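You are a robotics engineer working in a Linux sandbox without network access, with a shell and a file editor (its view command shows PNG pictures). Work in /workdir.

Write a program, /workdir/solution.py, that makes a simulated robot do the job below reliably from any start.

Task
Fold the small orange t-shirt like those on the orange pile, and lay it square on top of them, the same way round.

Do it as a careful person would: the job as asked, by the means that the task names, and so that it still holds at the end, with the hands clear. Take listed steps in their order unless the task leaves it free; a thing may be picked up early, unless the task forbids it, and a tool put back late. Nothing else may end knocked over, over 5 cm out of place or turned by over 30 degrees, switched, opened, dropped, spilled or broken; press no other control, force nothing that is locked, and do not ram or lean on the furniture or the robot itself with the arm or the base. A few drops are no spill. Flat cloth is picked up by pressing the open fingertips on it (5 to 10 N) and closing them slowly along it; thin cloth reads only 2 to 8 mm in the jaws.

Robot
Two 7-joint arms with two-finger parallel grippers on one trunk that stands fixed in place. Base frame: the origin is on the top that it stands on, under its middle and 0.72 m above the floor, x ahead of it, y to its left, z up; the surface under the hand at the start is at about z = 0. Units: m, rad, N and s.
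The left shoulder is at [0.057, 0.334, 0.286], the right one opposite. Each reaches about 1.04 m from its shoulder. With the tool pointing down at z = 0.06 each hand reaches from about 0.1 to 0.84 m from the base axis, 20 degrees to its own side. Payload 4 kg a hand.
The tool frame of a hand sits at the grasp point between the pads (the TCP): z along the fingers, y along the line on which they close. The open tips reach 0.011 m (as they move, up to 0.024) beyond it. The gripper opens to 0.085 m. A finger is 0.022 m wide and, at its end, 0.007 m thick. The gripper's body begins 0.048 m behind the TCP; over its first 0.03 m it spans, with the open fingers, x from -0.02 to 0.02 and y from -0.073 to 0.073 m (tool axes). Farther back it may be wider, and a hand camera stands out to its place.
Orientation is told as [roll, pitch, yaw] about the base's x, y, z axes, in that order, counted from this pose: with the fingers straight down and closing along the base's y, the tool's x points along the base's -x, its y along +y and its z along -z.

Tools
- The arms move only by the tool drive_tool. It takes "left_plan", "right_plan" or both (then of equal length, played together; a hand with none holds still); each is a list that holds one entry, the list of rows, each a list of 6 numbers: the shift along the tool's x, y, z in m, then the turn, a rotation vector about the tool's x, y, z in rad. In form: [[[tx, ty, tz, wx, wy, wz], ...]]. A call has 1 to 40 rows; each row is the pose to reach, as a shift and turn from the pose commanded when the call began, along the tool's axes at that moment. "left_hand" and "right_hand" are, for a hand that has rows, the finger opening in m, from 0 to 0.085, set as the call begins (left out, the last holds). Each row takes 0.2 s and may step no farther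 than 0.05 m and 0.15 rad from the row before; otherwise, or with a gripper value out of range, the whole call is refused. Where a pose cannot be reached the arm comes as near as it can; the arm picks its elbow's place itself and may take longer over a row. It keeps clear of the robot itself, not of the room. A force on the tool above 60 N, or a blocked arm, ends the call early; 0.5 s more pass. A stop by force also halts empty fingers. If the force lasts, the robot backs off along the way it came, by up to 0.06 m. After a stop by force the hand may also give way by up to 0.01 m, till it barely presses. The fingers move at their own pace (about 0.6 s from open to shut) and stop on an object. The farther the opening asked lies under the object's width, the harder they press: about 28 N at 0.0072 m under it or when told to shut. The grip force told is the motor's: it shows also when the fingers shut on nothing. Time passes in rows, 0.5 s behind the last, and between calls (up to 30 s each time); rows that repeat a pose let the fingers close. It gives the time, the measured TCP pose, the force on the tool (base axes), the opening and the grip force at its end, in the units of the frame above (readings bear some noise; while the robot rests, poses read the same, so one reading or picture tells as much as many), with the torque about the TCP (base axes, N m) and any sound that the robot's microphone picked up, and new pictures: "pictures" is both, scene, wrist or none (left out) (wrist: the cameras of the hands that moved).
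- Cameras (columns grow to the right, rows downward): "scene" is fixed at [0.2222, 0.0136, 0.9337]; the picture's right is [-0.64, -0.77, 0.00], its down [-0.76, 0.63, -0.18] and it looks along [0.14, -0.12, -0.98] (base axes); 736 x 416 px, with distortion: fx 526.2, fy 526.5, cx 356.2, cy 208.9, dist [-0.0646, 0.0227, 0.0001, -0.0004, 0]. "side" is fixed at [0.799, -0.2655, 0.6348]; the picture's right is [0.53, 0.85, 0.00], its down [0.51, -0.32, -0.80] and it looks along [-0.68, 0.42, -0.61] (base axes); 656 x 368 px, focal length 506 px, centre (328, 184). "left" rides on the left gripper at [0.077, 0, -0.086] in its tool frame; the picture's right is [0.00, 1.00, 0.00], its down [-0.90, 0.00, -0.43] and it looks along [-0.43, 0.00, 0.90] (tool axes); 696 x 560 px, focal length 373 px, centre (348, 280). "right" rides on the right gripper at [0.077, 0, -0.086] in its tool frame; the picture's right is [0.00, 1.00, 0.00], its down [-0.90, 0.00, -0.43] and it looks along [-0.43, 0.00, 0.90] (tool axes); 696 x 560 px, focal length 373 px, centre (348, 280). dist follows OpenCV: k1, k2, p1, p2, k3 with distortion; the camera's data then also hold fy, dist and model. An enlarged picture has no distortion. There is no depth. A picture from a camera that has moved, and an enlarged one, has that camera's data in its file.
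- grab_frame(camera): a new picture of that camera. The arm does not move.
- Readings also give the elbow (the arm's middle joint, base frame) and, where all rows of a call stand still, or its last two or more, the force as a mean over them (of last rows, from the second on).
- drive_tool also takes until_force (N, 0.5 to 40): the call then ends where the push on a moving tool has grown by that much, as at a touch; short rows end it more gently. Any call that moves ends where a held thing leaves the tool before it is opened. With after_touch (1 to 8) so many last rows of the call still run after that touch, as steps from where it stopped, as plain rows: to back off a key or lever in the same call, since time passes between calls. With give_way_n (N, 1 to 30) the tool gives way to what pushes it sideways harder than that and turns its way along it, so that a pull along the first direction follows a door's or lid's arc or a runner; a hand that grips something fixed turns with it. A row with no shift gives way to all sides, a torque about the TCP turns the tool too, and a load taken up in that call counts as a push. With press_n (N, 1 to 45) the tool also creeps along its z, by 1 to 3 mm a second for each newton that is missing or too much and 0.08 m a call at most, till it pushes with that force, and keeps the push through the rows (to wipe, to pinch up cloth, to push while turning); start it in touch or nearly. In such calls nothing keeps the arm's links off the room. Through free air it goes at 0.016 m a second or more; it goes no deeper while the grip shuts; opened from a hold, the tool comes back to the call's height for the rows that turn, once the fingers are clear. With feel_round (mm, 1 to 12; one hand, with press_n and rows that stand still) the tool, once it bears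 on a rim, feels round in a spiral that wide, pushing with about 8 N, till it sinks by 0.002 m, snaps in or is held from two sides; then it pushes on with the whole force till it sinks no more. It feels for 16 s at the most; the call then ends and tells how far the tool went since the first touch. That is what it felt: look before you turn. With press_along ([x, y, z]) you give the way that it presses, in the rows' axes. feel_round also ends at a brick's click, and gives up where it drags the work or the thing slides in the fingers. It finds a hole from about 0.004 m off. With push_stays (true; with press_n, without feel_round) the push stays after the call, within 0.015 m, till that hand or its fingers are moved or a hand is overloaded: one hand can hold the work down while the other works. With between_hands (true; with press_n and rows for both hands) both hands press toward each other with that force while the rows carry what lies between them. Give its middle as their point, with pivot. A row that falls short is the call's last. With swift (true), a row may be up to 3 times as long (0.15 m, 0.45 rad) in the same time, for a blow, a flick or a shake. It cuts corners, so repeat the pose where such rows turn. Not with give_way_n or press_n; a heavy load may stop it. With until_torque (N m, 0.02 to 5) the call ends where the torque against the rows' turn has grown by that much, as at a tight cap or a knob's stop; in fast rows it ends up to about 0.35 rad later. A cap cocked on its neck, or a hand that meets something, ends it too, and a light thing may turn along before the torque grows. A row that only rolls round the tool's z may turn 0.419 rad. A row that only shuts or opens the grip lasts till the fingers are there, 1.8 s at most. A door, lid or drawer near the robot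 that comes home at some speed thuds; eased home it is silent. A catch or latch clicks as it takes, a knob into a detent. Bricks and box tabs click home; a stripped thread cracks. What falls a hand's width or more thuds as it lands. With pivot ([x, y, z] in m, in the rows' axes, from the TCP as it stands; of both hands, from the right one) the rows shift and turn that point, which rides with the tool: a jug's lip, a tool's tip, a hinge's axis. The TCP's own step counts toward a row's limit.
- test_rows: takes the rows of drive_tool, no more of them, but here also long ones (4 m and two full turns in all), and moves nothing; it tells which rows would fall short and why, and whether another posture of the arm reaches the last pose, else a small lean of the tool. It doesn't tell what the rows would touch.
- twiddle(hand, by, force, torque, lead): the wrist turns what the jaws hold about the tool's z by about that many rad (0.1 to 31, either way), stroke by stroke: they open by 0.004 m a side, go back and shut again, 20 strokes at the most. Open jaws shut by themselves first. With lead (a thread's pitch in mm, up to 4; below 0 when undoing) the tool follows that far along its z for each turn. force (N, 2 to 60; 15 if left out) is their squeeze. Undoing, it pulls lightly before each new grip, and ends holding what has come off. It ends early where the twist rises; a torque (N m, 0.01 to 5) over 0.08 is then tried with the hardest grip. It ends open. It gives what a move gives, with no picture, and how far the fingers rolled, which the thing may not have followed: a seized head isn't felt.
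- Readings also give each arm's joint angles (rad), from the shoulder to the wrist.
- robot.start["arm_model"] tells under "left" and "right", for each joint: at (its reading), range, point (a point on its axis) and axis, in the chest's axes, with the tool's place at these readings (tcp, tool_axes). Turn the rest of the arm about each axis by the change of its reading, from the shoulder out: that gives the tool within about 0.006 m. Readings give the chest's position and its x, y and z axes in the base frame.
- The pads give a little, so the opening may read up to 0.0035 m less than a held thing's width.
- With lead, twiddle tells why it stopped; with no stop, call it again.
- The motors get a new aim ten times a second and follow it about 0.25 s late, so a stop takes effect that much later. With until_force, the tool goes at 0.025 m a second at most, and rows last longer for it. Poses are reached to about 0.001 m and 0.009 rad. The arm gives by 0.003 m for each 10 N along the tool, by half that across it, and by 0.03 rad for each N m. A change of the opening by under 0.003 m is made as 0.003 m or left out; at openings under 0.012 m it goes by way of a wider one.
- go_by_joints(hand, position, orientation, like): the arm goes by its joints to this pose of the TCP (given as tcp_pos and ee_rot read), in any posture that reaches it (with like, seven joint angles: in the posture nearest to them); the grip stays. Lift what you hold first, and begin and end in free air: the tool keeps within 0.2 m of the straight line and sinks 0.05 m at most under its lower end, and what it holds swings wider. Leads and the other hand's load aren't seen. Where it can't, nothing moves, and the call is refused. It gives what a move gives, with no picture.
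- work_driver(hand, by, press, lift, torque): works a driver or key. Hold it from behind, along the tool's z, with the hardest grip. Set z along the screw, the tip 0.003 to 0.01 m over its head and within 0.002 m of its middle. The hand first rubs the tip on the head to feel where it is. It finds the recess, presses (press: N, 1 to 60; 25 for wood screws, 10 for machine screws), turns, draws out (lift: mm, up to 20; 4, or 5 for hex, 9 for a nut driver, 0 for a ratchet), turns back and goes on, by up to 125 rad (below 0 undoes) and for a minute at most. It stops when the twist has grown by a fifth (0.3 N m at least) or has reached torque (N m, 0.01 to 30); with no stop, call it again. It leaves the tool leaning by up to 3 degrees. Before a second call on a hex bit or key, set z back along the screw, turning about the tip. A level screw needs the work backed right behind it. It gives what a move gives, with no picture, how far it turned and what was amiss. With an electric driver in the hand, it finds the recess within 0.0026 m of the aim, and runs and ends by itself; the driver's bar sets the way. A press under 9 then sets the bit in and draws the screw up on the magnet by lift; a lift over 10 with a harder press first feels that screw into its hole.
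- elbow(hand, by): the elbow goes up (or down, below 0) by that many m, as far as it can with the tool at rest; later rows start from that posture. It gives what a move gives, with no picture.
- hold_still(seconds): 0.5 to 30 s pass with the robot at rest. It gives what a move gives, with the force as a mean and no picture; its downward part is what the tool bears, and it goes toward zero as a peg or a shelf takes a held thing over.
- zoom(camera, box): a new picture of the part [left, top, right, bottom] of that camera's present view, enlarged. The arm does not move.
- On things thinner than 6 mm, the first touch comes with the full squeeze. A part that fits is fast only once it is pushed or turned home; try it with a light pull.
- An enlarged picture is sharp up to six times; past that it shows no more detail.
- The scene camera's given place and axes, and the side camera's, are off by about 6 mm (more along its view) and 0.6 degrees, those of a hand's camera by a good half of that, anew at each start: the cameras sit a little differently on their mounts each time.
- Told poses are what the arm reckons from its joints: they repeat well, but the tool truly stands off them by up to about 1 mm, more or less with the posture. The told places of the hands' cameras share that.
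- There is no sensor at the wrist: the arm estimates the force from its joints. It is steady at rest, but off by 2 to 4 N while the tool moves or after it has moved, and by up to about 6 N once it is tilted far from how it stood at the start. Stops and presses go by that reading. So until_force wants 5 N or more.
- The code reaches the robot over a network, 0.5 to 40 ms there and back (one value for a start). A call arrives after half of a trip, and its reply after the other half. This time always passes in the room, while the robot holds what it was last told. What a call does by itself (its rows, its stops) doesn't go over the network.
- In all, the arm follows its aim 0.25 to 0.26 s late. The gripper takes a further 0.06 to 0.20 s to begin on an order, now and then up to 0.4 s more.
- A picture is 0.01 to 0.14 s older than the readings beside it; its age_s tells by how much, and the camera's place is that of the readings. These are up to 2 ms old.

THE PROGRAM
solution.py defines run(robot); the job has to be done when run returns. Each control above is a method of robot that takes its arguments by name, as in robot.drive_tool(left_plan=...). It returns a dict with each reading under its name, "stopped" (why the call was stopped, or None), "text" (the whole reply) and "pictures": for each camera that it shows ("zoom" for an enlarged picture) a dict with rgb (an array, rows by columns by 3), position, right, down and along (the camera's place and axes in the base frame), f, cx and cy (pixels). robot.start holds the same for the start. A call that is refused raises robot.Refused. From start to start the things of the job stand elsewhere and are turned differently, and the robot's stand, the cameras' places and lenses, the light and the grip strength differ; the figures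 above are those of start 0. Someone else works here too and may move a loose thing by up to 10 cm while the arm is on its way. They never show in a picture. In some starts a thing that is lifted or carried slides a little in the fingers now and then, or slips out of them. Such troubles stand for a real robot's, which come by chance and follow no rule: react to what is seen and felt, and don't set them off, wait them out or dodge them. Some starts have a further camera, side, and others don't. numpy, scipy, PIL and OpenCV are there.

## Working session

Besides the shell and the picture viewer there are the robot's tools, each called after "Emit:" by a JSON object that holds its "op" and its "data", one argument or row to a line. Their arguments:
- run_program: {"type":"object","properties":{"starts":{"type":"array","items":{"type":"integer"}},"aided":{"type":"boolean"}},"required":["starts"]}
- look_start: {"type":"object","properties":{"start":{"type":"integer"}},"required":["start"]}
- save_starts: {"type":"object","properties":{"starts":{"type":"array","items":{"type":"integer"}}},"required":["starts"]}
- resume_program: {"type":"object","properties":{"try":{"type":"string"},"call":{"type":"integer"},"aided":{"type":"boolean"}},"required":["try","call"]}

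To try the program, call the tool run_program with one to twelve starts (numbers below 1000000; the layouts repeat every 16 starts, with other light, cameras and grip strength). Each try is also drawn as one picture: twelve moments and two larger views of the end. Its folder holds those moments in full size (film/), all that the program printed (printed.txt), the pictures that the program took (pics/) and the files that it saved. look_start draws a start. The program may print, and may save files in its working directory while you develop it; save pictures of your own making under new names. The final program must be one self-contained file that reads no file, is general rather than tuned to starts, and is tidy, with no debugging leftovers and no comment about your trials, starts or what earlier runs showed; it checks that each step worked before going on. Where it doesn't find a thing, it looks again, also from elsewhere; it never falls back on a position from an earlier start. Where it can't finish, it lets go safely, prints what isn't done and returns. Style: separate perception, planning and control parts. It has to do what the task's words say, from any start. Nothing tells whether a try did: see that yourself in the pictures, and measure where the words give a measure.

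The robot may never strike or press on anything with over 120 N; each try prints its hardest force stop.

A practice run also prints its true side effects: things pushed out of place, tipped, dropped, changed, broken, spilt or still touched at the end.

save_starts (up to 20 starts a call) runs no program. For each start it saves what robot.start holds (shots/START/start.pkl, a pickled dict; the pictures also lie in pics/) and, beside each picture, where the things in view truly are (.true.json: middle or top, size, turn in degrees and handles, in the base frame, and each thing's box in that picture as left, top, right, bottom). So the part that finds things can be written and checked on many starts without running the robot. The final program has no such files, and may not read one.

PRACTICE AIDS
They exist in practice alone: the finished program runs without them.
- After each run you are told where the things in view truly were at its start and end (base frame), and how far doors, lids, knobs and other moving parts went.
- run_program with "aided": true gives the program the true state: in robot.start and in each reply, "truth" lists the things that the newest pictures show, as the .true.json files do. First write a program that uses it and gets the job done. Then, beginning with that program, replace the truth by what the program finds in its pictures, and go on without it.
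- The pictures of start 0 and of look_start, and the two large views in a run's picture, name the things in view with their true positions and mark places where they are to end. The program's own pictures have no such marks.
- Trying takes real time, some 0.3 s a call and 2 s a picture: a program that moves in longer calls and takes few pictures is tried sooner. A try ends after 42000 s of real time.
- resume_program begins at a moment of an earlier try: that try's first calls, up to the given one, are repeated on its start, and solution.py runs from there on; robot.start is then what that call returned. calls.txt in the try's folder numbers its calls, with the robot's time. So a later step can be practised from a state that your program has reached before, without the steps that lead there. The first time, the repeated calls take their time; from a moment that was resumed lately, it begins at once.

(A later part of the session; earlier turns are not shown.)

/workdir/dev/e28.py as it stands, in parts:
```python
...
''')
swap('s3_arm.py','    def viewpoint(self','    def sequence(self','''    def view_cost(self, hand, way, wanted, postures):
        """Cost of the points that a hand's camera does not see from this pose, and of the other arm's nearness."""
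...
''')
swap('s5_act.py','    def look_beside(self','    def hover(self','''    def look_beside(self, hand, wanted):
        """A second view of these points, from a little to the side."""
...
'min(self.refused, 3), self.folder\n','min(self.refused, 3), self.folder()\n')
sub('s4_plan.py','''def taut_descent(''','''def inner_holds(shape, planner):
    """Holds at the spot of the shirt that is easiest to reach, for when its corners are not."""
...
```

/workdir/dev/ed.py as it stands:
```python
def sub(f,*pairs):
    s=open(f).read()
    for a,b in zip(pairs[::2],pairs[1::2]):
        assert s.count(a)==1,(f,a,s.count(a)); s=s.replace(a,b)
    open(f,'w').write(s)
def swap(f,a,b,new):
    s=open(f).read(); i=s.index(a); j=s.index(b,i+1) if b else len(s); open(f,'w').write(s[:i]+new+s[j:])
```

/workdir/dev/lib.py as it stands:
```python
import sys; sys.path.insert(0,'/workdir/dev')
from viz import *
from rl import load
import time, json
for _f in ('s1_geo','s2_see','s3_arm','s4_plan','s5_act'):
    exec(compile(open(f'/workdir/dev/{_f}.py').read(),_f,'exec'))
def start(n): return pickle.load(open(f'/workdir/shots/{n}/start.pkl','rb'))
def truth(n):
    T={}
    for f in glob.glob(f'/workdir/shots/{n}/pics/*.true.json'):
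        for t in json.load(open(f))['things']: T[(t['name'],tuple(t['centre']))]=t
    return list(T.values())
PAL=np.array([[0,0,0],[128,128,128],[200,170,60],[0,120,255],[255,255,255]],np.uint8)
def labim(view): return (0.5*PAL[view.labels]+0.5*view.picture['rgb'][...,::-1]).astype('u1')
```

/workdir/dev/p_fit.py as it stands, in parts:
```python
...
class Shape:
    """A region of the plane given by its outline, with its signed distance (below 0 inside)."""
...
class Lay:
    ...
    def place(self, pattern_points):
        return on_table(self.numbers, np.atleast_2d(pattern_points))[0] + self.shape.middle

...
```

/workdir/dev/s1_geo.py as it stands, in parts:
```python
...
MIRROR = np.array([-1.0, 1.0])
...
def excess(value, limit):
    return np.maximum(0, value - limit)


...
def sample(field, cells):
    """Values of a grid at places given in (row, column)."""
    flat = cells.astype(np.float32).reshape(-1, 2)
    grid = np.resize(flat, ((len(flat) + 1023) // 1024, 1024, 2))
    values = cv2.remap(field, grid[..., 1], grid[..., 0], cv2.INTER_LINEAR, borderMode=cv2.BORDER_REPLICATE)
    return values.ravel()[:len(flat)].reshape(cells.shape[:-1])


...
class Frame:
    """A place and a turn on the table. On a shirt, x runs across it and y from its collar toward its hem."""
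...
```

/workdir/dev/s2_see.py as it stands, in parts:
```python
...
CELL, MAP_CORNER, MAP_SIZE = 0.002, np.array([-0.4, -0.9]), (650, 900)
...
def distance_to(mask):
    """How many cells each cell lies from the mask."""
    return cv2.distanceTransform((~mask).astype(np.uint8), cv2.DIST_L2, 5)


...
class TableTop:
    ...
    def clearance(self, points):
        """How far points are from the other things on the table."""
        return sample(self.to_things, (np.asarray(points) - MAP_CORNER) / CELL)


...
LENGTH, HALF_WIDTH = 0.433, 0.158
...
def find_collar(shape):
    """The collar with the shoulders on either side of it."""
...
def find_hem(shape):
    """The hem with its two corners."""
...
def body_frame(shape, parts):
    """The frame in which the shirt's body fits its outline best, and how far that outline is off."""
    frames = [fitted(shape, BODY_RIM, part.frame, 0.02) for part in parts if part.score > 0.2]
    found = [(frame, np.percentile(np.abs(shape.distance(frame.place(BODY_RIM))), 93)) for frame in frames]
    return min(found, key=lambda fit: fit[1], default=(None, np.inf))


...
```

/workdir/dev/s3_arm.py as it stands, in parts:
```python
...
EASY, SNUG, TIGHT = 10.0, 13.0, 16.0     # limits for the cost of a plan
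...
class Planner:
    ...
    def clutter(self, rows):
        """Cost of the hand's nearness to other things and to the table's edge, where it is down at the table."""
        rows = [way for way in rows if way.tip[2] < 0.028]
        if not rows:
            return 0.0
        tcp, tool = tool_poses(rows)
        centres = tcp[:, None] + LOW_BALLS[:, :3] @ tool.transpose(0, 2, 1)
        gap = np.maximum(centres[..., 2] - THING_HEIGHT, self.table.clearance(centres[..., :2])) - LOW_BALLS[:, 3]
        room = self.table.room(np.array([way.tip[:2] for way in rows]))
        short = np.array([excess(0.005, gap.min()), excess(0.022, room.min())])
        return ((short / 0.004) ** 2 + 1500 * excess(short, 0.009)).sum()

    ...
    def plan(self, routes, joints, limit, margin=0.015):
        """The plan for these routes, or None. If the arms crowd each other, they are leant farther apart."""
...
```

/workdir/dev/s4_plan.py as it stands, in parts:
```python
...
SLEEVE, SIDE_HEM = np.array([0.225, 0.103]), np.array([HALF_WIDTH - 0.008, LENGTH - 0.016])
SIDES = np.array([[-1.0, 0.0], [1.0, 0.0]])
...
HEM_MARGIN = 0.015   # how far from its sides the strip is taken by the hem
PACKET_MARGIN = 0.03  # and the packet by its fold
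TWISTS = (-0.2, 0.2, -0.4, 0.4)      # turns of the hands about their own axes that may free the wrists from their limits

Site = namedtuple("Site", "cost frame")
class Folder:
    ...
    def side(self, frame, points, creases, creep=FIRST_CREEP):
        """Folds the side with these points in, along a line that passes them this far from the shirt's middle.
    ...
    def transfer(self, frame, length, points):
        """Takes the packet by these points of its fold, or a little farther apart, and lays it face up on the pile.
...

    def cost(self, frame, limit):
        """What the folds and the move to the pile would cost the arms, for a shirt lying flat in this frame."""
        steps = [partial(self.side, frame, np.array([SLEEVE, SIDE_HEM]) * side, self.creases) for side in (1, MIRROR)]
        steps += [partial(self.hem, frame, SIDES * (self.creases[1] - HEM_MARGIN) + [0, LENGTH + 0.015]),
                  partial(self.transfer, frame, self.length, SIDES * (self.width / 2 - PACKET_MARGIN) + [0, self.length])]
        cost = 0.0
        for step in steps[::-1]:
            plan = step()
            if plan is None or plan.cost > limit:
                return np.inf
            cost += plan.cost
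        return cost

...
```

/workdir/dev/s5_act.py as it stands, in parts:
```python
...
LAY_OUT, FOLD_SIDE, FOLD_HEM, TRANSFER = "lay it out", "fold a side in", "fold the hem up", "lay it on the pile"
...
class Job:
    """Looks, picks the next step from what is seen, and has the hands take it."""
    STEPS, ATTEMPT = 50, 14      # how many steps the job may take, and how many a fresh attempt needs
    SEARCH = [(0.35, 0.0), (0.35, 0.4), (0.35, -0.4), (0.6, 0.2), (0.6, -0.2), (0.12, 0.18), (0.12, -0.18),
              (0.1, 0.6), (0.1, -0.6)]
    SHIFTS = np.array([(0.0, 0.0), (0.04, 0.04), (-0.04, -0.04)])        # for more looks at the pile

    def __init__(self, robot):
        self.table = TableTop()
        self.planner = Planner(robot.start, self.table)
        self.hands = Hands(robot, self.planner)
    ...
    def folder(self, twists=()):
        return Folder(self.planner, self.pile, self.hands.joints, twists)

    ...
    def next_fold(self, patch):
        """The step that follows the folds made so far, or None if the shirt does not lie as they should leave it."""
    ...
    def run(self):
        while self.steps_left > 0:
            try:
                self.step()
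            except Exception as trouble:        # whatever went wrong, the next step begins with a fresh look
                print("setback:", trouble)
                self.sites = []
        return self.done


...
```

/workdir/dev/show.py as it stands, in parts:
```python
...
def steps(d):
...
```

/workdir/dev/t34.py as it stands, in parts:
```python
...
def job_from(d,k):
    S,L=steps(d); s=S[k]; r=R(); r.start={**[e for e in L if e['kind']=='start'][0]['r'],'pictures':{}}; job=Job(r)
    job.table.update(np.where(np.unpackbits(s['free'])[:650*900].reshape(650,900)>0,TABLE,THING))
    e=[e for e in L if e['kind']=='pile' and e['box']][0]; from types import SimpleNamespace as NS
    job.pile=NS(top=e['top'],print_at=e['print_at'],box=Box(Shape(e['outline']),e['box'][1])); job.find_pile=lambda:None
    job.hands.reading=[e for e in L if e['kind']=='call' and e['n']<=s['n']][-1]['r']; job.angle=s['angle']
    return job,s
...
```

View /workdir/m.png

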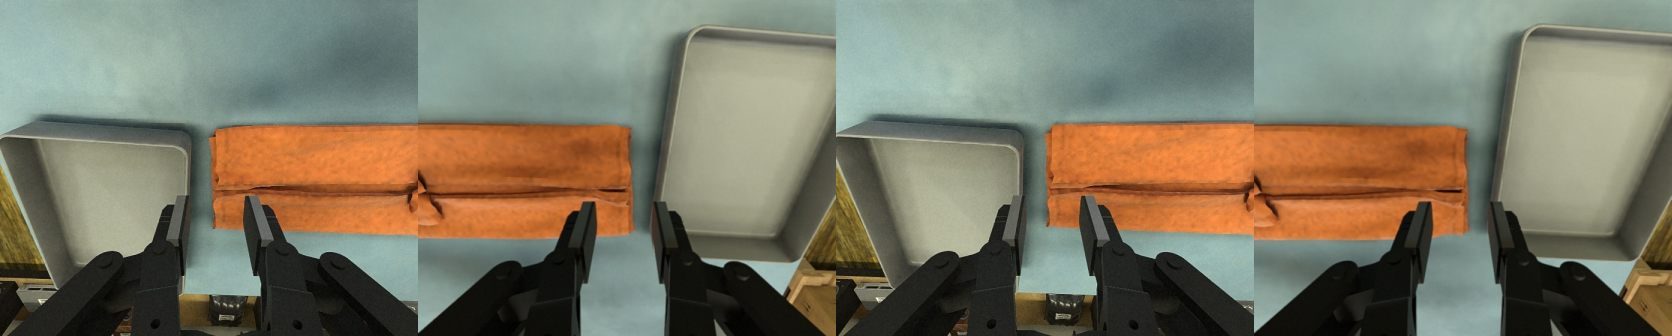

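```bash
cd /workdir/dev; export OMP_NUM_THREADS=1 OPENBLAS_NUM_THREADS=1; cat > t94.py <<'E'
"""t94.py globs: the map's room at the true edges of basket and brush (should be <= 0), and the hem's true gap to the basket"""
from show import *
import glob
for g in sys.argv[1:]:
  for d in sorted(glob.glob('../runs/'+g)):
    n=int(d.split('start')[1])%16; T=truth(n); S,L=steps(d); out=[]
    b=[t for t in T if 'basket' in t['name']]
    if not b or n==5: continue
    c=np.array(b[0]['centre'][:2]); edge=c+np.c_[np.linspace(-.1,.1,21),np.full(21,.095)]
    for s in S:
        if s.get('name')==FOLD_HEM:
            free=np.unpackbits(s['free'])[:650*900].reshape(650,900)>0; room=(distance_to(~free)-distance_to(free))*np.float32(CELL)
            r=sample(room,(edge-MAP_CORNER)/CELL); p=np.array([x[0,:2] for x in s['routes'].values()])
            out.append('err %.0f..%.0f gap %.0f cost %.0f%s'%(1000*r.min(),1000*r.max(),1000*cdist(p,edge).min(),s['cost'],' !' if 'setback' in s else ''))
    print(d[-4:],n,' | '.join(out))
E
python t94.py '022*' '021*' '019*'
```

```text
1297 1 err 3..5 gap 446 cost 1
1298 2 err -5..-3 gap 35 cost 11 ! | err -5..-3 gap 37 cost 8 ! | err -5..-3 gap 31 cost 9 ! | err -5..-3 gap 37 cost 9 ! | err 7..9 gap 57 cost 1
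1300 4 err 0..14 gap 517 cost 1
1302 6 err -6..-3 gap 468 cost 1
1304 8 err 3..5 gap 169 cost 12
1305 9 err 8..22 gap 120 cost 1
1308 12 err -3..11 gap 276 cost 1
1309 13 err -3..5 gap 299 cost 1
1310 14 err 5..7 gap 472 cost 1
1104 0 err 3..9 gap 295 cost 2
1203 3 err -7..9 gap 302 cost 1
1207 7 err 3..9 gap 303 cost 1
1209 9 err 3..5 gap 489 cost 1 | err 0..20 gap 151 cost 1
1210 10 err -3..3 gap 311 cost 1
1211 11 err 9..14 gap 336 cost 4
1215 15 err 5..7 gap 77 cost 4 | err 5..7 gap 58 cost 6
1231 15 err 3..5 gap 64 cost 1
1104 0 
1105 1 err 0..3 gap 278 cost 2
1106 2 err 0..3 gap 214 cost 5
1108 4 err 5..9 gap 324 cost 2
1110 6 err 3..5 gap 241 cost 3
1112 8 err -7..-3 gap 178 cost 4
1116 12 err 5..18 gap 285 cost 1
1117 13 err -5..13 gap 247 cost 8 | err 0..5 gap 303 cost 2
1118 14 err 5..7 gap 459 cost 2
1119 15 err 0..3 gap 432 cost 15 ! | err 0..3 gap 435 cost 11
```

```bash
cd /workdir/dev; export OMP_NUM_THREADS=1 OPENBLAS_NUM_THREADS=1; A="022_start1297 022_start1298 022_start1300 022_start1301 022_start1302 022_start1304 022_start1305 022_start1308"; B="022_start1309 022_start1310 022_start1317 021_start1215 021_start1203 021_start1207 021_start1210 021_start1211 021_start1104"
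(python t84.py /tmp/a.png $A > /tmp/a0.txt & python t84.py /tmp/b.png $B > /tmp/b0.txt; wait)
cat > e29.py <<'E'
from ed import *
sub('s3_arm.py','1500 * excess(short, 0.009)).sum()','[3000, 1500] * excess(short, [0.006, 0.009])).sum()')
sub('s4_plan.py','''        steps += [partial(self.hem, frame, SIDES * (self.creases[1] - HEM_MARGIN) + [0, LENGTH + 0.015]),
''','''        hem = SIDES * (self.creases[1] - HEM_MARGIN) + [0, LENGTH + 0.015]
        steps += [partial(self.hem, frame, hem),
''','''        cost = 0.0
        for step in steps[::-1]:''','''        cost = (excess(HEM_ROOM, self.planner.table.clearance(frame.place(hem)).min()) / 0.008) ** 2
        for step in steps[::-1]:''',
'''PACKET_MARGIN = 0.03  # and the packet by its fold
''','''PACKET_MARGIN = 0.03  # and the packet by its fold
HEM_ROOM = 0.06      # how far from other things the hem should lie, for the fingers to get down beside it
''')
sub('s5_act.py','STEPS, ATTEMPT = 50, 14','STEPS, ATTEMPT = 60, 14')
swap('s5_act.py','        return self.done\n',None,'''
    def report(self):
        if self.done:
            return "done: the shirt lies folded and square on the pile"
        if self.pile is None:
            return "not done: the pile was not found, so the shirt has not been folded"
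        if self.on_pile:
            return "not done: the shirt was not seen to lie neatly folded and square on the pile"
        return "not done: the shirt is still on the table"


def run(robot):
    job = Job(robot)
    job.run()
    print(job.report())
''')
E
python e29.py
(python t84.py /tmp/a.png $A > /tmp/a1.txt & python t84.py /tmp/b.png $B > /tmp/b1.txt; wait); cat /tmp/a0.txt /tmp/b0.txt > /tmp/c0; cat /tmp/a1.txt /tmp/b1.txt > /tmp/c1; paste -d'\n' /tmp/c0 /tmp/c1 | cut -c1-150
```

```text
Still running in the background as job /tmp/bash_jobs.1000/6e05ead80739 (pid 3038).
```

```bash
cat /tmp/a0.txt /tmp/b0.txt | cut -c1-150; echo; cat /tmp/a1.txt /tmp/b1.txt | cut -c1-150
```

```text
1 73s 16 90 [ 0.6  -0.04] 3.5 [0, 0, 2, 1] | 75 [ 0.6  -0.08] 3.6 [0, 0, 2, 1] | 82 [ 0.58 -0.06] 4.2 [0, 0, 3, 1]
2 179s 16 195 [0.3 0.3] 5.1 [2, 0, 1, 2] | 188 [0.32 0.3 ] 5.7 [2, 0, 1, 2] | 98 [0.56 0.08] 6.2 [0, 0, 5, 1]
4 63s 16 105 [0.6 0.1] 2.4 [0, 0, 1, 1] | 112 [0.6  0.12] 2.4 [0, 0, 1, 1] | 98 [0.6  0.04] 2.7 [0, 0, 2, 1]
5 352s 16 225 [0.14 0.06] 14.3 [1, 0, 7, 5] | 338 [ 0.16 -0.3 ] 15.8 [2, 5, 5, 1] | 330 [ 0.14 -0.3 ] 17.6 [1, 7, 4, 1]
6 249s 16 352 [ 0.32 -0.22] 6.1 [0, 2, 1, 3] | 180 [0.32 0.24] 7.3 [3, 0, 2, 2] | 352 [ 0.28 -0.22] 8.7 [0, 5, 1, 2]
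8 188s 16 45 [ 0.44 -0.08] 6.7 [1, 2, 3, 1] | 38 [ 0.42 -0.12] 7.0 [1, 2, 2, 2] | 195 [0.24 0.24] 8.3 [4, 0, 1, 2]
13 58s 16 82 [ 0.6  -0.04] 2.5 [0, 0, 1, 1] | 90 [ 0.6  -0.04] 3.2 [0, 0, 2, 1] | 98 [0.6  0.02] 3.4 [0, 0, 2, 1]
14 172s 16 180 [0.34 0.24] 5.5 [2, 0, 1, 2] | 195 [0.28 0.26] 5.6 [2, 0, 1, 2] | 188 [0.28 0.26] 5.7 [3, 0, 1, 2]
5 344s 12 322 [ 0.14 -0.28] 16.1 [1, 6, 3, 2] | 330 [ 0.14 -0.3 ] 16.2 [1, 8, 2, 2] | 338 [ 0.16 -0.3 ] 16.3 [1, 5, 6, 2]
15 275s 13 188 [0.24 0.36] 13.0 [3, 0, 3, 4] | 45 [ 0.4  -0.04] 15.4 [2, 2, 6, 3] | 195 [0.2  0.32] 16.1 [3, 1, 5, 6]
3 52s 16 82 [ 0.6  -0.04] 2.3 [0, 0, 1, 1] | 90 [ 0.6  -0.04] 2.9 [0, 0, 2, 1] | 90 [0.58 0.  ] 3.1 [0, 0, 2, 1]
7 55s 16 82 [ 0.6  -0.04] 2.2 [0, 0, 1, 1] | 90 [ 0.6  -0.02] 2.9 [0, 0, 2, 1] | 68 [ 0.6 -0.1] 3.1 [0, 0, 2, 1]
10 93s 16 82 [ 0.6  -0.04] 3.1 [0, 0, 2, 1] | 90 [ 0.6  -0.04] 3.2 [0, 0, 2, 1] | 345 [ 0.34 -0.26] 4.1 [0, 1, 0, 3]
11 96s 16 68 [ 0.6  -0.12] 2.9 [0, 0, 1, 1] | 75 [ 0.62 -0.1 ] 3.1 [0, 0, 1, 1] | 345 [ 0.28 -0.28] 3.8 [0, 1, 1, 2]

cat: /tmp/a1.txt: No such file or directory
cat: /tmp/b1.txt: No such file or directory
```

```bash
sleep 200; tail -n 2 /tmp/a0.txt | cut -c1-150;  tail -n 1 /tmp/b0.txt | cut -c1-150; echo; cat /tmp/a1.txt /tmp/b1.txt | cut -c1-150
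```

```text
9 98s 16 345 [ 0.24 -0.28] 5.1 [1, 2, 1, 2] | 352 [ 0.28 -0.26] 6.0 [0, 2, 1, 2] | 195 [0.24 0.28] 6.1 [2, 1, 1, 2]
12 53s 16 98 [0.6  0.04] 2.3 [0, 0, 1, 1] | 82 [ 0.6  -0.04] 2.4 [0, 0, 1, 1] | 90 [ 0.6  -0.04] 3.0 [0, 0, 2, 1]
0 67s 16 68 [ 0.6  -0.12] 4.4 [0, 0, 1, 1] | 60 [ 0.58 -0.12] 4.9 [0, 0, 3, 1] | 68 [ 0.6  -0.08] 4.9 [0, 0, 3, 1]

1 92s 16 90 [ 0.6  -0.04] 3.5 [0, 0, 2, 1] | 75 [ 0.6  -0.08] 3.6 [0, 0, 2, 1] | 82 [ 0.58 -0.06] 4.2 [0, 0, 3, 1]
2 174s 16 98 [0.56 0.08] 6.2 [0, 0, 5, 1] | 45 [ 0.48 -0.08] 6.3 [1, 2, 2, 1] | 195 [0.3 0.3] 6.5 [2, 0, 1, 2]
4 54s 16 105 [0.6 0.1] 2.4 [0, 0, 1, 1] | 112 [0.6  0.12] 2.4 [0, 0, 1, 1] | 98 [0.6  0.04] 2.7 [0, 0, 2, 1]
5 342s 15 240 [0.1  0.02] 17.7 [4, 0, 9, 3] | 338 [ 0.16 -0.3 ] 17.8 [2, 5, 7, 1] | 0 [ 0.24 -0.32] 18.2 [3, 8, 4, 1]
6 244s 16 90 [0.56 0.  ] 8.8 [0, 0, 7, 1] | 45 [ 0.42 -0.08] 10.6 [1, 3, 3, 1] | 188 [0.24 0.24] 11.1 [6, 0, 1, 2]
8 144s 16 45 [ 0.44 -0.08] 6.7 [1, 2, 3, 1] | 38 [ 0.42 -0.12] 7.0 [1, 2, 2, 2] | 75 [0.6 0. ] 10.4 [0, 0, 4, 1]
9 83s 16 345 [ 0.24 -0.28] 5.1 [1, 2, 1, 2] | 352 [ 0.28 -0.26] 6.0 [0, 2, 1, 2] | 195 [0.24 0.28] 6.1 [2, 1, 1, 2]
12 50s 16 98 [0.6  0.04] 2.3 [0, 0, 1, 1] | 82 [ 0.6  -0.04] 2.4 [0, 0, 1, 1] | 90 [ 0.6  -0.04] 3.0 [0, 0, 2, 1]
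13 60s 16 82 [ 0.6  -0.04] 2.5 [0, 0, 1, 1] | 90 [ 0.6  -0.04] 3.2 [0, 0, 2, 1] | 98 [0.6  0.02] 3.4 [0, 0, 2, 1]
14 164s 16 195 [0.28 0.26] 5.6 [2, 0, 1, 2] | 188 [0.28 0.26] 5.7 [3, 0, 1, 2] | 0 [ 0.34 -0.24] 5.9 [0, 2, 1, 2]
5 334s 11 322 [ 0.14 -0.28] 16.1 [1, 6, 3, 2] | 330 [ 0.14 -0.3 ] 16.2 [1, 8, 2, 2] | 240 [0.1  0.02] 16.5 [4, 0, 8, 3]
15 232s 9 188 [0.24 0.36] 13.0 [3, 0, 3, 4] | 38 [ 0.36 -0.08] 28.1 [1, 8, 5, 2] | 120 [0.44 0.26] 30.6 [5, 4, 10, 3]
3 62s 16 82 [ 0.6  -0.04] 2.3 [0, 0, 1, 1] | 90 [ 0.6  -0.04] 2.9 [0, 0, 2, 1] | 90 [0.58 0.  ] 3.1 [0, 0, 2, 1]
7 55s 16 82 [ 0.6  -0.04] 2.2 [0, 0, 1, 1] | 90 [ 0.6  -0.02] 2.9 [0, 0, 2, 1] | 68 [ 0.6 -0.1] 3.1 [0, 0, 2, 1]
10 55s 16 82 [ 0.6  -0.04] 3.1 [0, 0, 2, 1] | 90 [ 0.6  -0.04] 3.2 [0, 0, 2, 1] | 75 [ 0.6  -0.06] 4.6 [0, 0, 3, 1]
11 94s 16 68 [ 0.6  -0.12] 2.9 [0, 0, 1, 1] | 75 [ 0.62 -0.1 ] 3.1 [0, 0, 1, 1] | 60 [ 0.58 -0.12] 4.4 [0, 0, 3, 1]
0 79s 16 68 [ 0.6  -0.12] 4.4 [0, 0, 1, 1] | 60 [ 0.58 -0.12] 4.9 [0, 0, 3, 1] | 68 [ 0.6  -0.08] 4.9 [0, 0, 3, 1]
```

```bash
cd /workdir/dev; export OMP_NUM_THREADS=1 OPENBLAS_NUM_THREADS=1; cat > t95.py <<'E'
"""t95.py dirs: replans hem folds and second sides; the anticipated cost at the first side fold"""
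from t34 import *
from types import SimpleNamespace as NS
for d in sys.argv[1:]:
    S,L=steps('../runs/'+d); out=[]
    for k,s in enumerate(S):
        if s.get('name')==FOLD_HEM:
            job,_=job_from('../runs/'+d,k); job.folded=[1,-1]; st=job.next_fold(NS(shape=Shape(s['outline']),print_at=None))
            out.append(f"{k} H {s['cost']:.0f}>{st and st.plan and round(st.plan.cost)}")
        if s.get('name')==FOLD_SIDE and s['angle'] is None:
            job,_=job_from('../runs/'+d,k); sh=Shape(s['outline']); f,m=body_frame(sh,(find_collar(sh),find_hem(sh)))
            hem=SIDES*.067+[0,LENGTH+.015]
            out.append(f"{k} S {np.degrees(f.angle):.0f}° cost {job.folder().cost(f,SNUG+1):.0f} clear {1000*job.table.clearance(f.place(hem)).min():.0f}")
    print(d[-4:],int(d[-4:])%16,' | '.join(out),flush=True)
E
(python t95.py 022_start1298 022_start1301 022_start1317 022_start1333 022_start1302 022_start1304 > /tmp/a.txt & python t95.py 021_start1221 021_start1237 021_start1253 021_start1215 021_start1231 019_start1119 022_start1310 > /tmp/b.txt; wait); cat /tmp/a.txt /tmp/b.txt
```

```text
1298 2 5 S 179° cost 21 clear 31 | 12 S -179° cost 27 clear 30 | 14 H 11>19 | 15 H 8>12 | 16 H 9>8 | 17 H 9>11 | 31 S -170° cost 5 clear 64 | 33 H 1>1
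1301 5 6 S -30° cost 9 clear 261 | 8 H 1>1
1317 5 5 S -24° cost 14 clear 210 | 7 H 2>2
1333 5 6 S -29° cost 11 clear 261 | 8 H 2>2
1302 6 5 S -8° cost 23 clear 28 | 7 H 1>1
1304 8 6 S 107° cost 13 clear 85 | 8 H 12>12
1221 5 7 S -29° cost 7 clear 275 | 9 H 1>None | 15 S -119° cost 11 clear 101 | 17 H 3>2 | 22 S -21° cost 10 clear 223 | 24 H 1>1
1237 5 15 S -18° cost 20 clear 210 | 17 H 1>1
1253 5 4 S -29° cost 9 clear 257 | 7 H 1>1
1215 15 4 S -175° cost 16 clear 64 | 6 H 4>4 | 18 S -175° cost 12 clear 50 | 20 H 6>5
1231 15 4 S -169° cost 18 clear 43 | 6 H 1>1
1119 15 11 S 30° cost 44 clear 23 | 13 H 15>6 | 14 H 11>6
1310 14 4 S -3° cost 7 clear 74 | 6 H 1>1
```

```bash
cd /workdir/dev; export OMP_NUM_THREADS=1 OPENBLAS_NUM_THREADS=1; sed -i "s/e=\[e for e in L if e\['kind'\]=='pile' and e\['box'\]\]\[0\]; from types/e=[e for e in L if e['kind']=='pile' and e['box'] and .018<e['top']<.05][0]; from types/" t34.py; python t95.py 021_start1221
```

```text
1221 5 7 S -29° cost 11 clear 275 | 9 H 1>1 | 15 S -119° cost 22 clear 101 | 17 H 3>5 | 22 S -21° cost inf clear 223 | 24 H 1>1
```

```bash
cd /workdir/dev; export OMP_NUM_THREADS=1 OPENBLAS_NUM_THREADS=1; cat > t96.py <<'E'
from t34 import *
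for d,k in (('021_start1221',22),('021_start1221',15),('021_start1237',15),('022_start1317',5)):
    job,s=job_from('../runs/'+d,k); sh=Shape(s['outline']); f,m=body_frame(sh,(find_collar(sh),find_hem(sh))); F=job.folder(); c=lambda p:p and round(float(p.cost),1)
    x=F.creases[1]-HEM_MARGIN
    print(d,k,[c(F.side(f,np.array([SLEEVE,SIDE_HEM])*k,F.creases)) for k in (1,MIRROR)],'hem',c(F.hem(f,SIDES*x+[0,LENGTH+.015])),c(F.hem(Frame(f.place([0,.0075]),f.angle),SIDES*x+[0,LENGTH+.0075])),c(F.hem(f,SIDES*x+[0,LENGTH])),'T',c(F.transfer(f,F.length,SIDES*(F.width/2-PACKET_MARGIN)+[0,F.length])),flush=True)
E
python t96.py
```

```text
021_start1221 22 [0.6, 6.3] hem None 3.7 3.7 T 1.5
021_start1221 15 [3.9, 0.5] hem 14.0 9.7 11.2 T 4.0
021_start1237 15 [0.6, 8.0] hem 10.1 1.2 1.3 T 1.5
022_start1317 5 [0.6, 10.2] hem 1.3 1.2 1.5 T 1.7
```

```bash
cd /workdir/dev; export OMP_NUM_THREADS=1 OPENBLAS_NUM_THREADS=1; python - <<'E'
from ed import *
swap('s4_plan.py','    def cost(self, frame, limit):','        for step in steps[::-1]:','''    def cost(self, frame, limit):
        """What the folds and the move to the pile would cost the arms, for a shirt lying flat in this frame.
        The side folds leave the hem a little farther out."""
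        crept, hem = Frame(frame.place([0, 0.006]), frame.angle), SIDES * (self.creases[1] - HEM_MARGIN) + [0, LENGTH + 0.009]
        steps = [partial(self.side, frame, np.array([SLEEVE, SIDE_HEM]) * side, self.creases) for side in (1, MIRROR)]
        steps += [partial(self.hem, crept, hem),
                  partial(self.transfer, frame, self.length, SIDES * (self.width / 2 - PACKET_MARGIN) + [0, self.length])]
        cost = (excess(HEM_ROOM, self.planner.table.clearance(crept.place(hem)).min()) / 0.008) ** 2
''')
E
(python t95.py 021_start1221 021_start1237 022_start1298 > /tmp/a.txt; python t84.py /tmp/a.png 021_start1215 >> /tmp/a.txt) & python t84.py /tmp/b.png 022_start1301 > /tmp/b.txt; wait; cat /tmp/a.txt /tmp/b.txt
```

```text
1221 5 7 S -29° cost 9 clear 275 | 9 H 1>1 | 15 S -119° cost 18 clear 101 | 17 H 3>5 | 22 S -21° cost 16 clear 223 | 24 H 1>1
1237 5 15 S -18° cost 12 clear 210 | 17 H 1>1
1298 2 5 S 179° cost 21 clear 31 | 12 S -179° cost 28 clear 30 | 14 H 11>19 | 15 H 8>12 | 16 H 9>8 | 17 H 9>11 | 31 S -170° cost 5 clear 64 | 33 H 1>1
15 283s 11 188 [0.24 0.36] 15.4 [3, 0, 3, 4] | 202 [0.14 0.32] 27.5 [6, 1, None, 5] | 38 [ 0.36 -0.08] 28.1 [1, 8, 5, 2]
5 300s 16 232 [0.12 0.04] 12.1 [1, 0, None, 4] | 338 [ 0.16 -0.3 ] 12.2 [2, 5, 7, 1] | 240 [0.1  0.02] 13.7 [4, 0, 9, 3]
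```

```bash
cd /workdir/dev; cat mk.sh; ls; wc -l s*.py; cat c1.py; cat wrap.py; ls /workdir/runs | tail -15
```

```text
#!/bin/bash
# mk.sh [extra dev files]: builds solution.py
cd /workdir/dev && cat s1_geo.py s2_see.py s3_arm.py s4_plan.py s5_act.py "$@" > ../solution.py
c1.py
c2.py
data.py
e1.py
e10.py
e11.py
e12.py
e13.py
e14.py
e15.py
e16.py
e17.py
e18.py
e19.py
e2.py
e20.py
e21.py
e22.py
e23.py
e24.py
e25.py
e26.py
e27.py
e28.py
e29.py
e3.py
e4.py
e5.py
e6.py
e7.py
e8.py
e9.py
ed.py
fake.py
fakerun.py
kin.py
lib.py
lib0.py
mk.sh
mont.py
o1.txt
o2.txt
old
op.py
p_ctl0.py
p_fit.py
p_five.py
p_glide.py
p_head.py
p_kin.py
p_start.py
pp.py
rl.py
s1_geo.py
s2_see.py
s3_arm.py
s4_plan.py
s5_act.py
show.py
sim.py
sq.py
stack.py
t1.py
t10.py
t11.py
t12.py
t13.py
t14.py
t15.py
t16.py
t17.py
t18.py
t19.py
t2.py
t20.py
t21.py
t22.py
t23.py
t24.py
t25.py
t26.py
t27.py
t28.py
t29.py
t3.py
t30.py
t31.py
t32.py
t33.py
t34.py
t35.py
t36.py
t37.py
t38.py
t39.py
t4.py
t40.py
t41.py
t42.py
t43.py
t44.py
t45.py
t46.py
t47.py
t48.py
t49.py
t5.py
t50.py
t51.py
t52.py
t53.py
t54.py
t55.py
t56.py
t57.py
t58.py
t59.py
t6.py
t60.py
t61.py
t62.py
t63.py
t64.py
t65.py
t66.py
t67.py
t68.py
t69.py
t7.py
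t70.py
t71.py
t72.py
t73.py
t74.py
t75.py
t76.py
t77.py
t78.py
t79.py
t8.py
t80.py
t81.py
t82.py
t83.py
t84.py
t85.py
t86.py
t87.py
t88.py
t89.py
t9.py
t90.py
t91.py
t92.py
t93.py
t94.py
t95.py
t96.py
tfit.py
tl.py
viz.py
wrap.py
   196 s1_geo.py
   382 s2_see.py
   406 s3_arm.py
   338 s4_plan.py
   489 s5_act.py
    32 show.py
   137 sim.py
    10 sq.py
     3 stack.py
  1993 total
CAP, MINUTES, TAKE_OFF = 50, 250, True
def configure(job, key):
    pass


# ---- development logging
import pickle, time, traceback
def _log(kind, **data):
    with open("log.pkl", "ab") as f:
        pickle.dump({"kind": kind, **data}, f)
def _pic(p):
    return {**{k: v for k, v in p.items() if k != "rgb"}, "jpg": cv2.imencode(".jpg", np.ascontiguousarray(p["rgb"][..., ::-1]), [1, 95])[1]}
def _way(w):
    return np.r_[w.tip, w.yaw, w.lean]
class _Robot:
    def __init__(self, robot):
        self.robot, self.start, self.Refused, self.n, self.truth, self.film = robot, robot.start, robot.Refused, 0, robot.start.get("truth"), False
    def __getattr__(self, name):
        def call(**k):
            if self.film and name == "drive_tool" and "pictures" not in k and len((k.get("left_plan") or k["right_plan"])[0]) > 8:
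                k["pictures"] = "both"
            try:
                r = getattr(self.robot, name)(**k)
            except self.Refused as e:
                _log("refused", name=name, text=str(e), args=k)
                raise
            self.n += 1
            self.truth = r.get("truth") or self.truth
            _log("call", name=name, n=self.n, args=k, r={a: b for a, b in r.items() if a not in ("pictures", "text")},
                 pics={c: _pic(p) for c, p in (r.get("pictures") or {}).items()})
            return r
        return call
def run(robot):
    t0 = time.time()
    robot = _Robot(robot)
    _log("start", r={a: b for a, b in robot.start.items() if a not in ("pictures", "text")})
    if not robot.start["pictures"]:
        robot.start = {**robot.start, "pictures": {**robot.grab_frame(camera="scene")["pictures"]}}
    job = Job(robot)
    decide, carry_out, measure, take_off, names = job.next_step, job.hands.carry_out, job.measure_pile, job.take_off_pile, []
    def seen(outline, print_at=None, whole=True):
        _log("seen", n=robot.n, outline=outline, print_at=print_at, whole=whole, truth=robot.truth, angle=job.angle,
             free=np.packbits(job.table.to_rim > 0), t=job.hands.reading["time_s"], clock=time.time() - t0)
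    def spy_step(patch):
        t = time.process_time()
        seen(patch.shape.outline, patch.print_at, patch.whole)
        step = name, plan, detail = decide(patch)
        names.append(detail if name == LAY_OUT else name)
        print("#" + names[-1])
        _log("plan", name=name, short=names[-1], cost=plan.cost, cpu=time.process_time() - t, refused=job.refused, grip=tuple(plan.grip),
             routes={h: np.array([_way(w) for w in [plan.pinch[h]] + plan.carry[h]]) for h in plan.pinch})
        return step
    def spy_take_off(stack):
        seen(job.pile.box.rim())
        _log("plan", name="off", short="off", routes={})
        if not TAKE_OFF:
            raise StopIteration
        take_off(stack)
    def spy_carry(plan):
        robot.film = True
        try:
            carry_out(plan)
        finally:
            robot.film = False
    def spy_pile(spot):
        p = measure(spot)
        _log("pile", n=robot.n, top=p.top, print_at=p.print_at, outline=p.seen.shape.outline, truth=robot.truth,
             box=p.box and (p.box.frame.origin, p.box.frame.angle, p.box.width, p.box.length, p.box.sticks_out))
        return p
    job.next_step, job.hands.carry_out, job.measure_pile, job.take_off_pile = spy_step, spy_carry, spy_pile, spy_take_off
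    import io, contextlib
    out = io.StringIO()
    with contextlib.redirect_stdout(out):
        try:
            configure(job, int(round(robot.start["left_tcp_pos"][0] * 1e4)) + int(round(robot.start["right_tcp_pos"][2] * 1e4)))
            for k in range(CAP):
                late = time.time() - t0 - 60 * MINUTES
                if late > 0 and (job.angle is None or late > 2100) and not job.on_pile:
                    patch = job.find_shirt()
                    seen(patch.shape.outline, patch.print_at, patch.whole)
                    break
                try:
                    job.step()
                    if job.steps_left <= 0:
                        print("DONE" if job.done else "GAVE UP")
                        break
                except (Setback, robot.Refused) as trouble:
                    _log("setback", text=str(trouble), n=robot.n)
                    print("setback:", trouble)
                    job.sites = []
        except StopIteration:
            pass
        except Exception:
            print("EXC", traceback.format_exc()[-400:])
    _log("end", text=out.getvalue())
    lines = [l for l in out.getvalue().splitlines() if l not in (LAY_OUT, FOLD_SIDE, FOLD_HEM, TRANSFER)]
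    for a, b in ((FOLD_SIDE, "S"), (FOLD_HEM, "H"), (TRANSFER, "T"), ("#", ""), ("setback: the", "!"), ("take it off the pile", "off"),
                 ("on the pile: print off by", "p"), (" mm", ""), ("overhang", "o"), ("larger by", "l"), ("sticking out", "s"), (" degrees", "")):
        lines = [l.replace(a, b) for l in lines]
    print(" | ".join(lines)[-600:])
021_start1231
021_start1237
021_start1253
022_start1297
022_start1298
022_start1300
022_start1301
022_start1302
022_start1304
022_start1305
022_start1308
022_start1309
022_start1310
022_start1317
022_start1333
```

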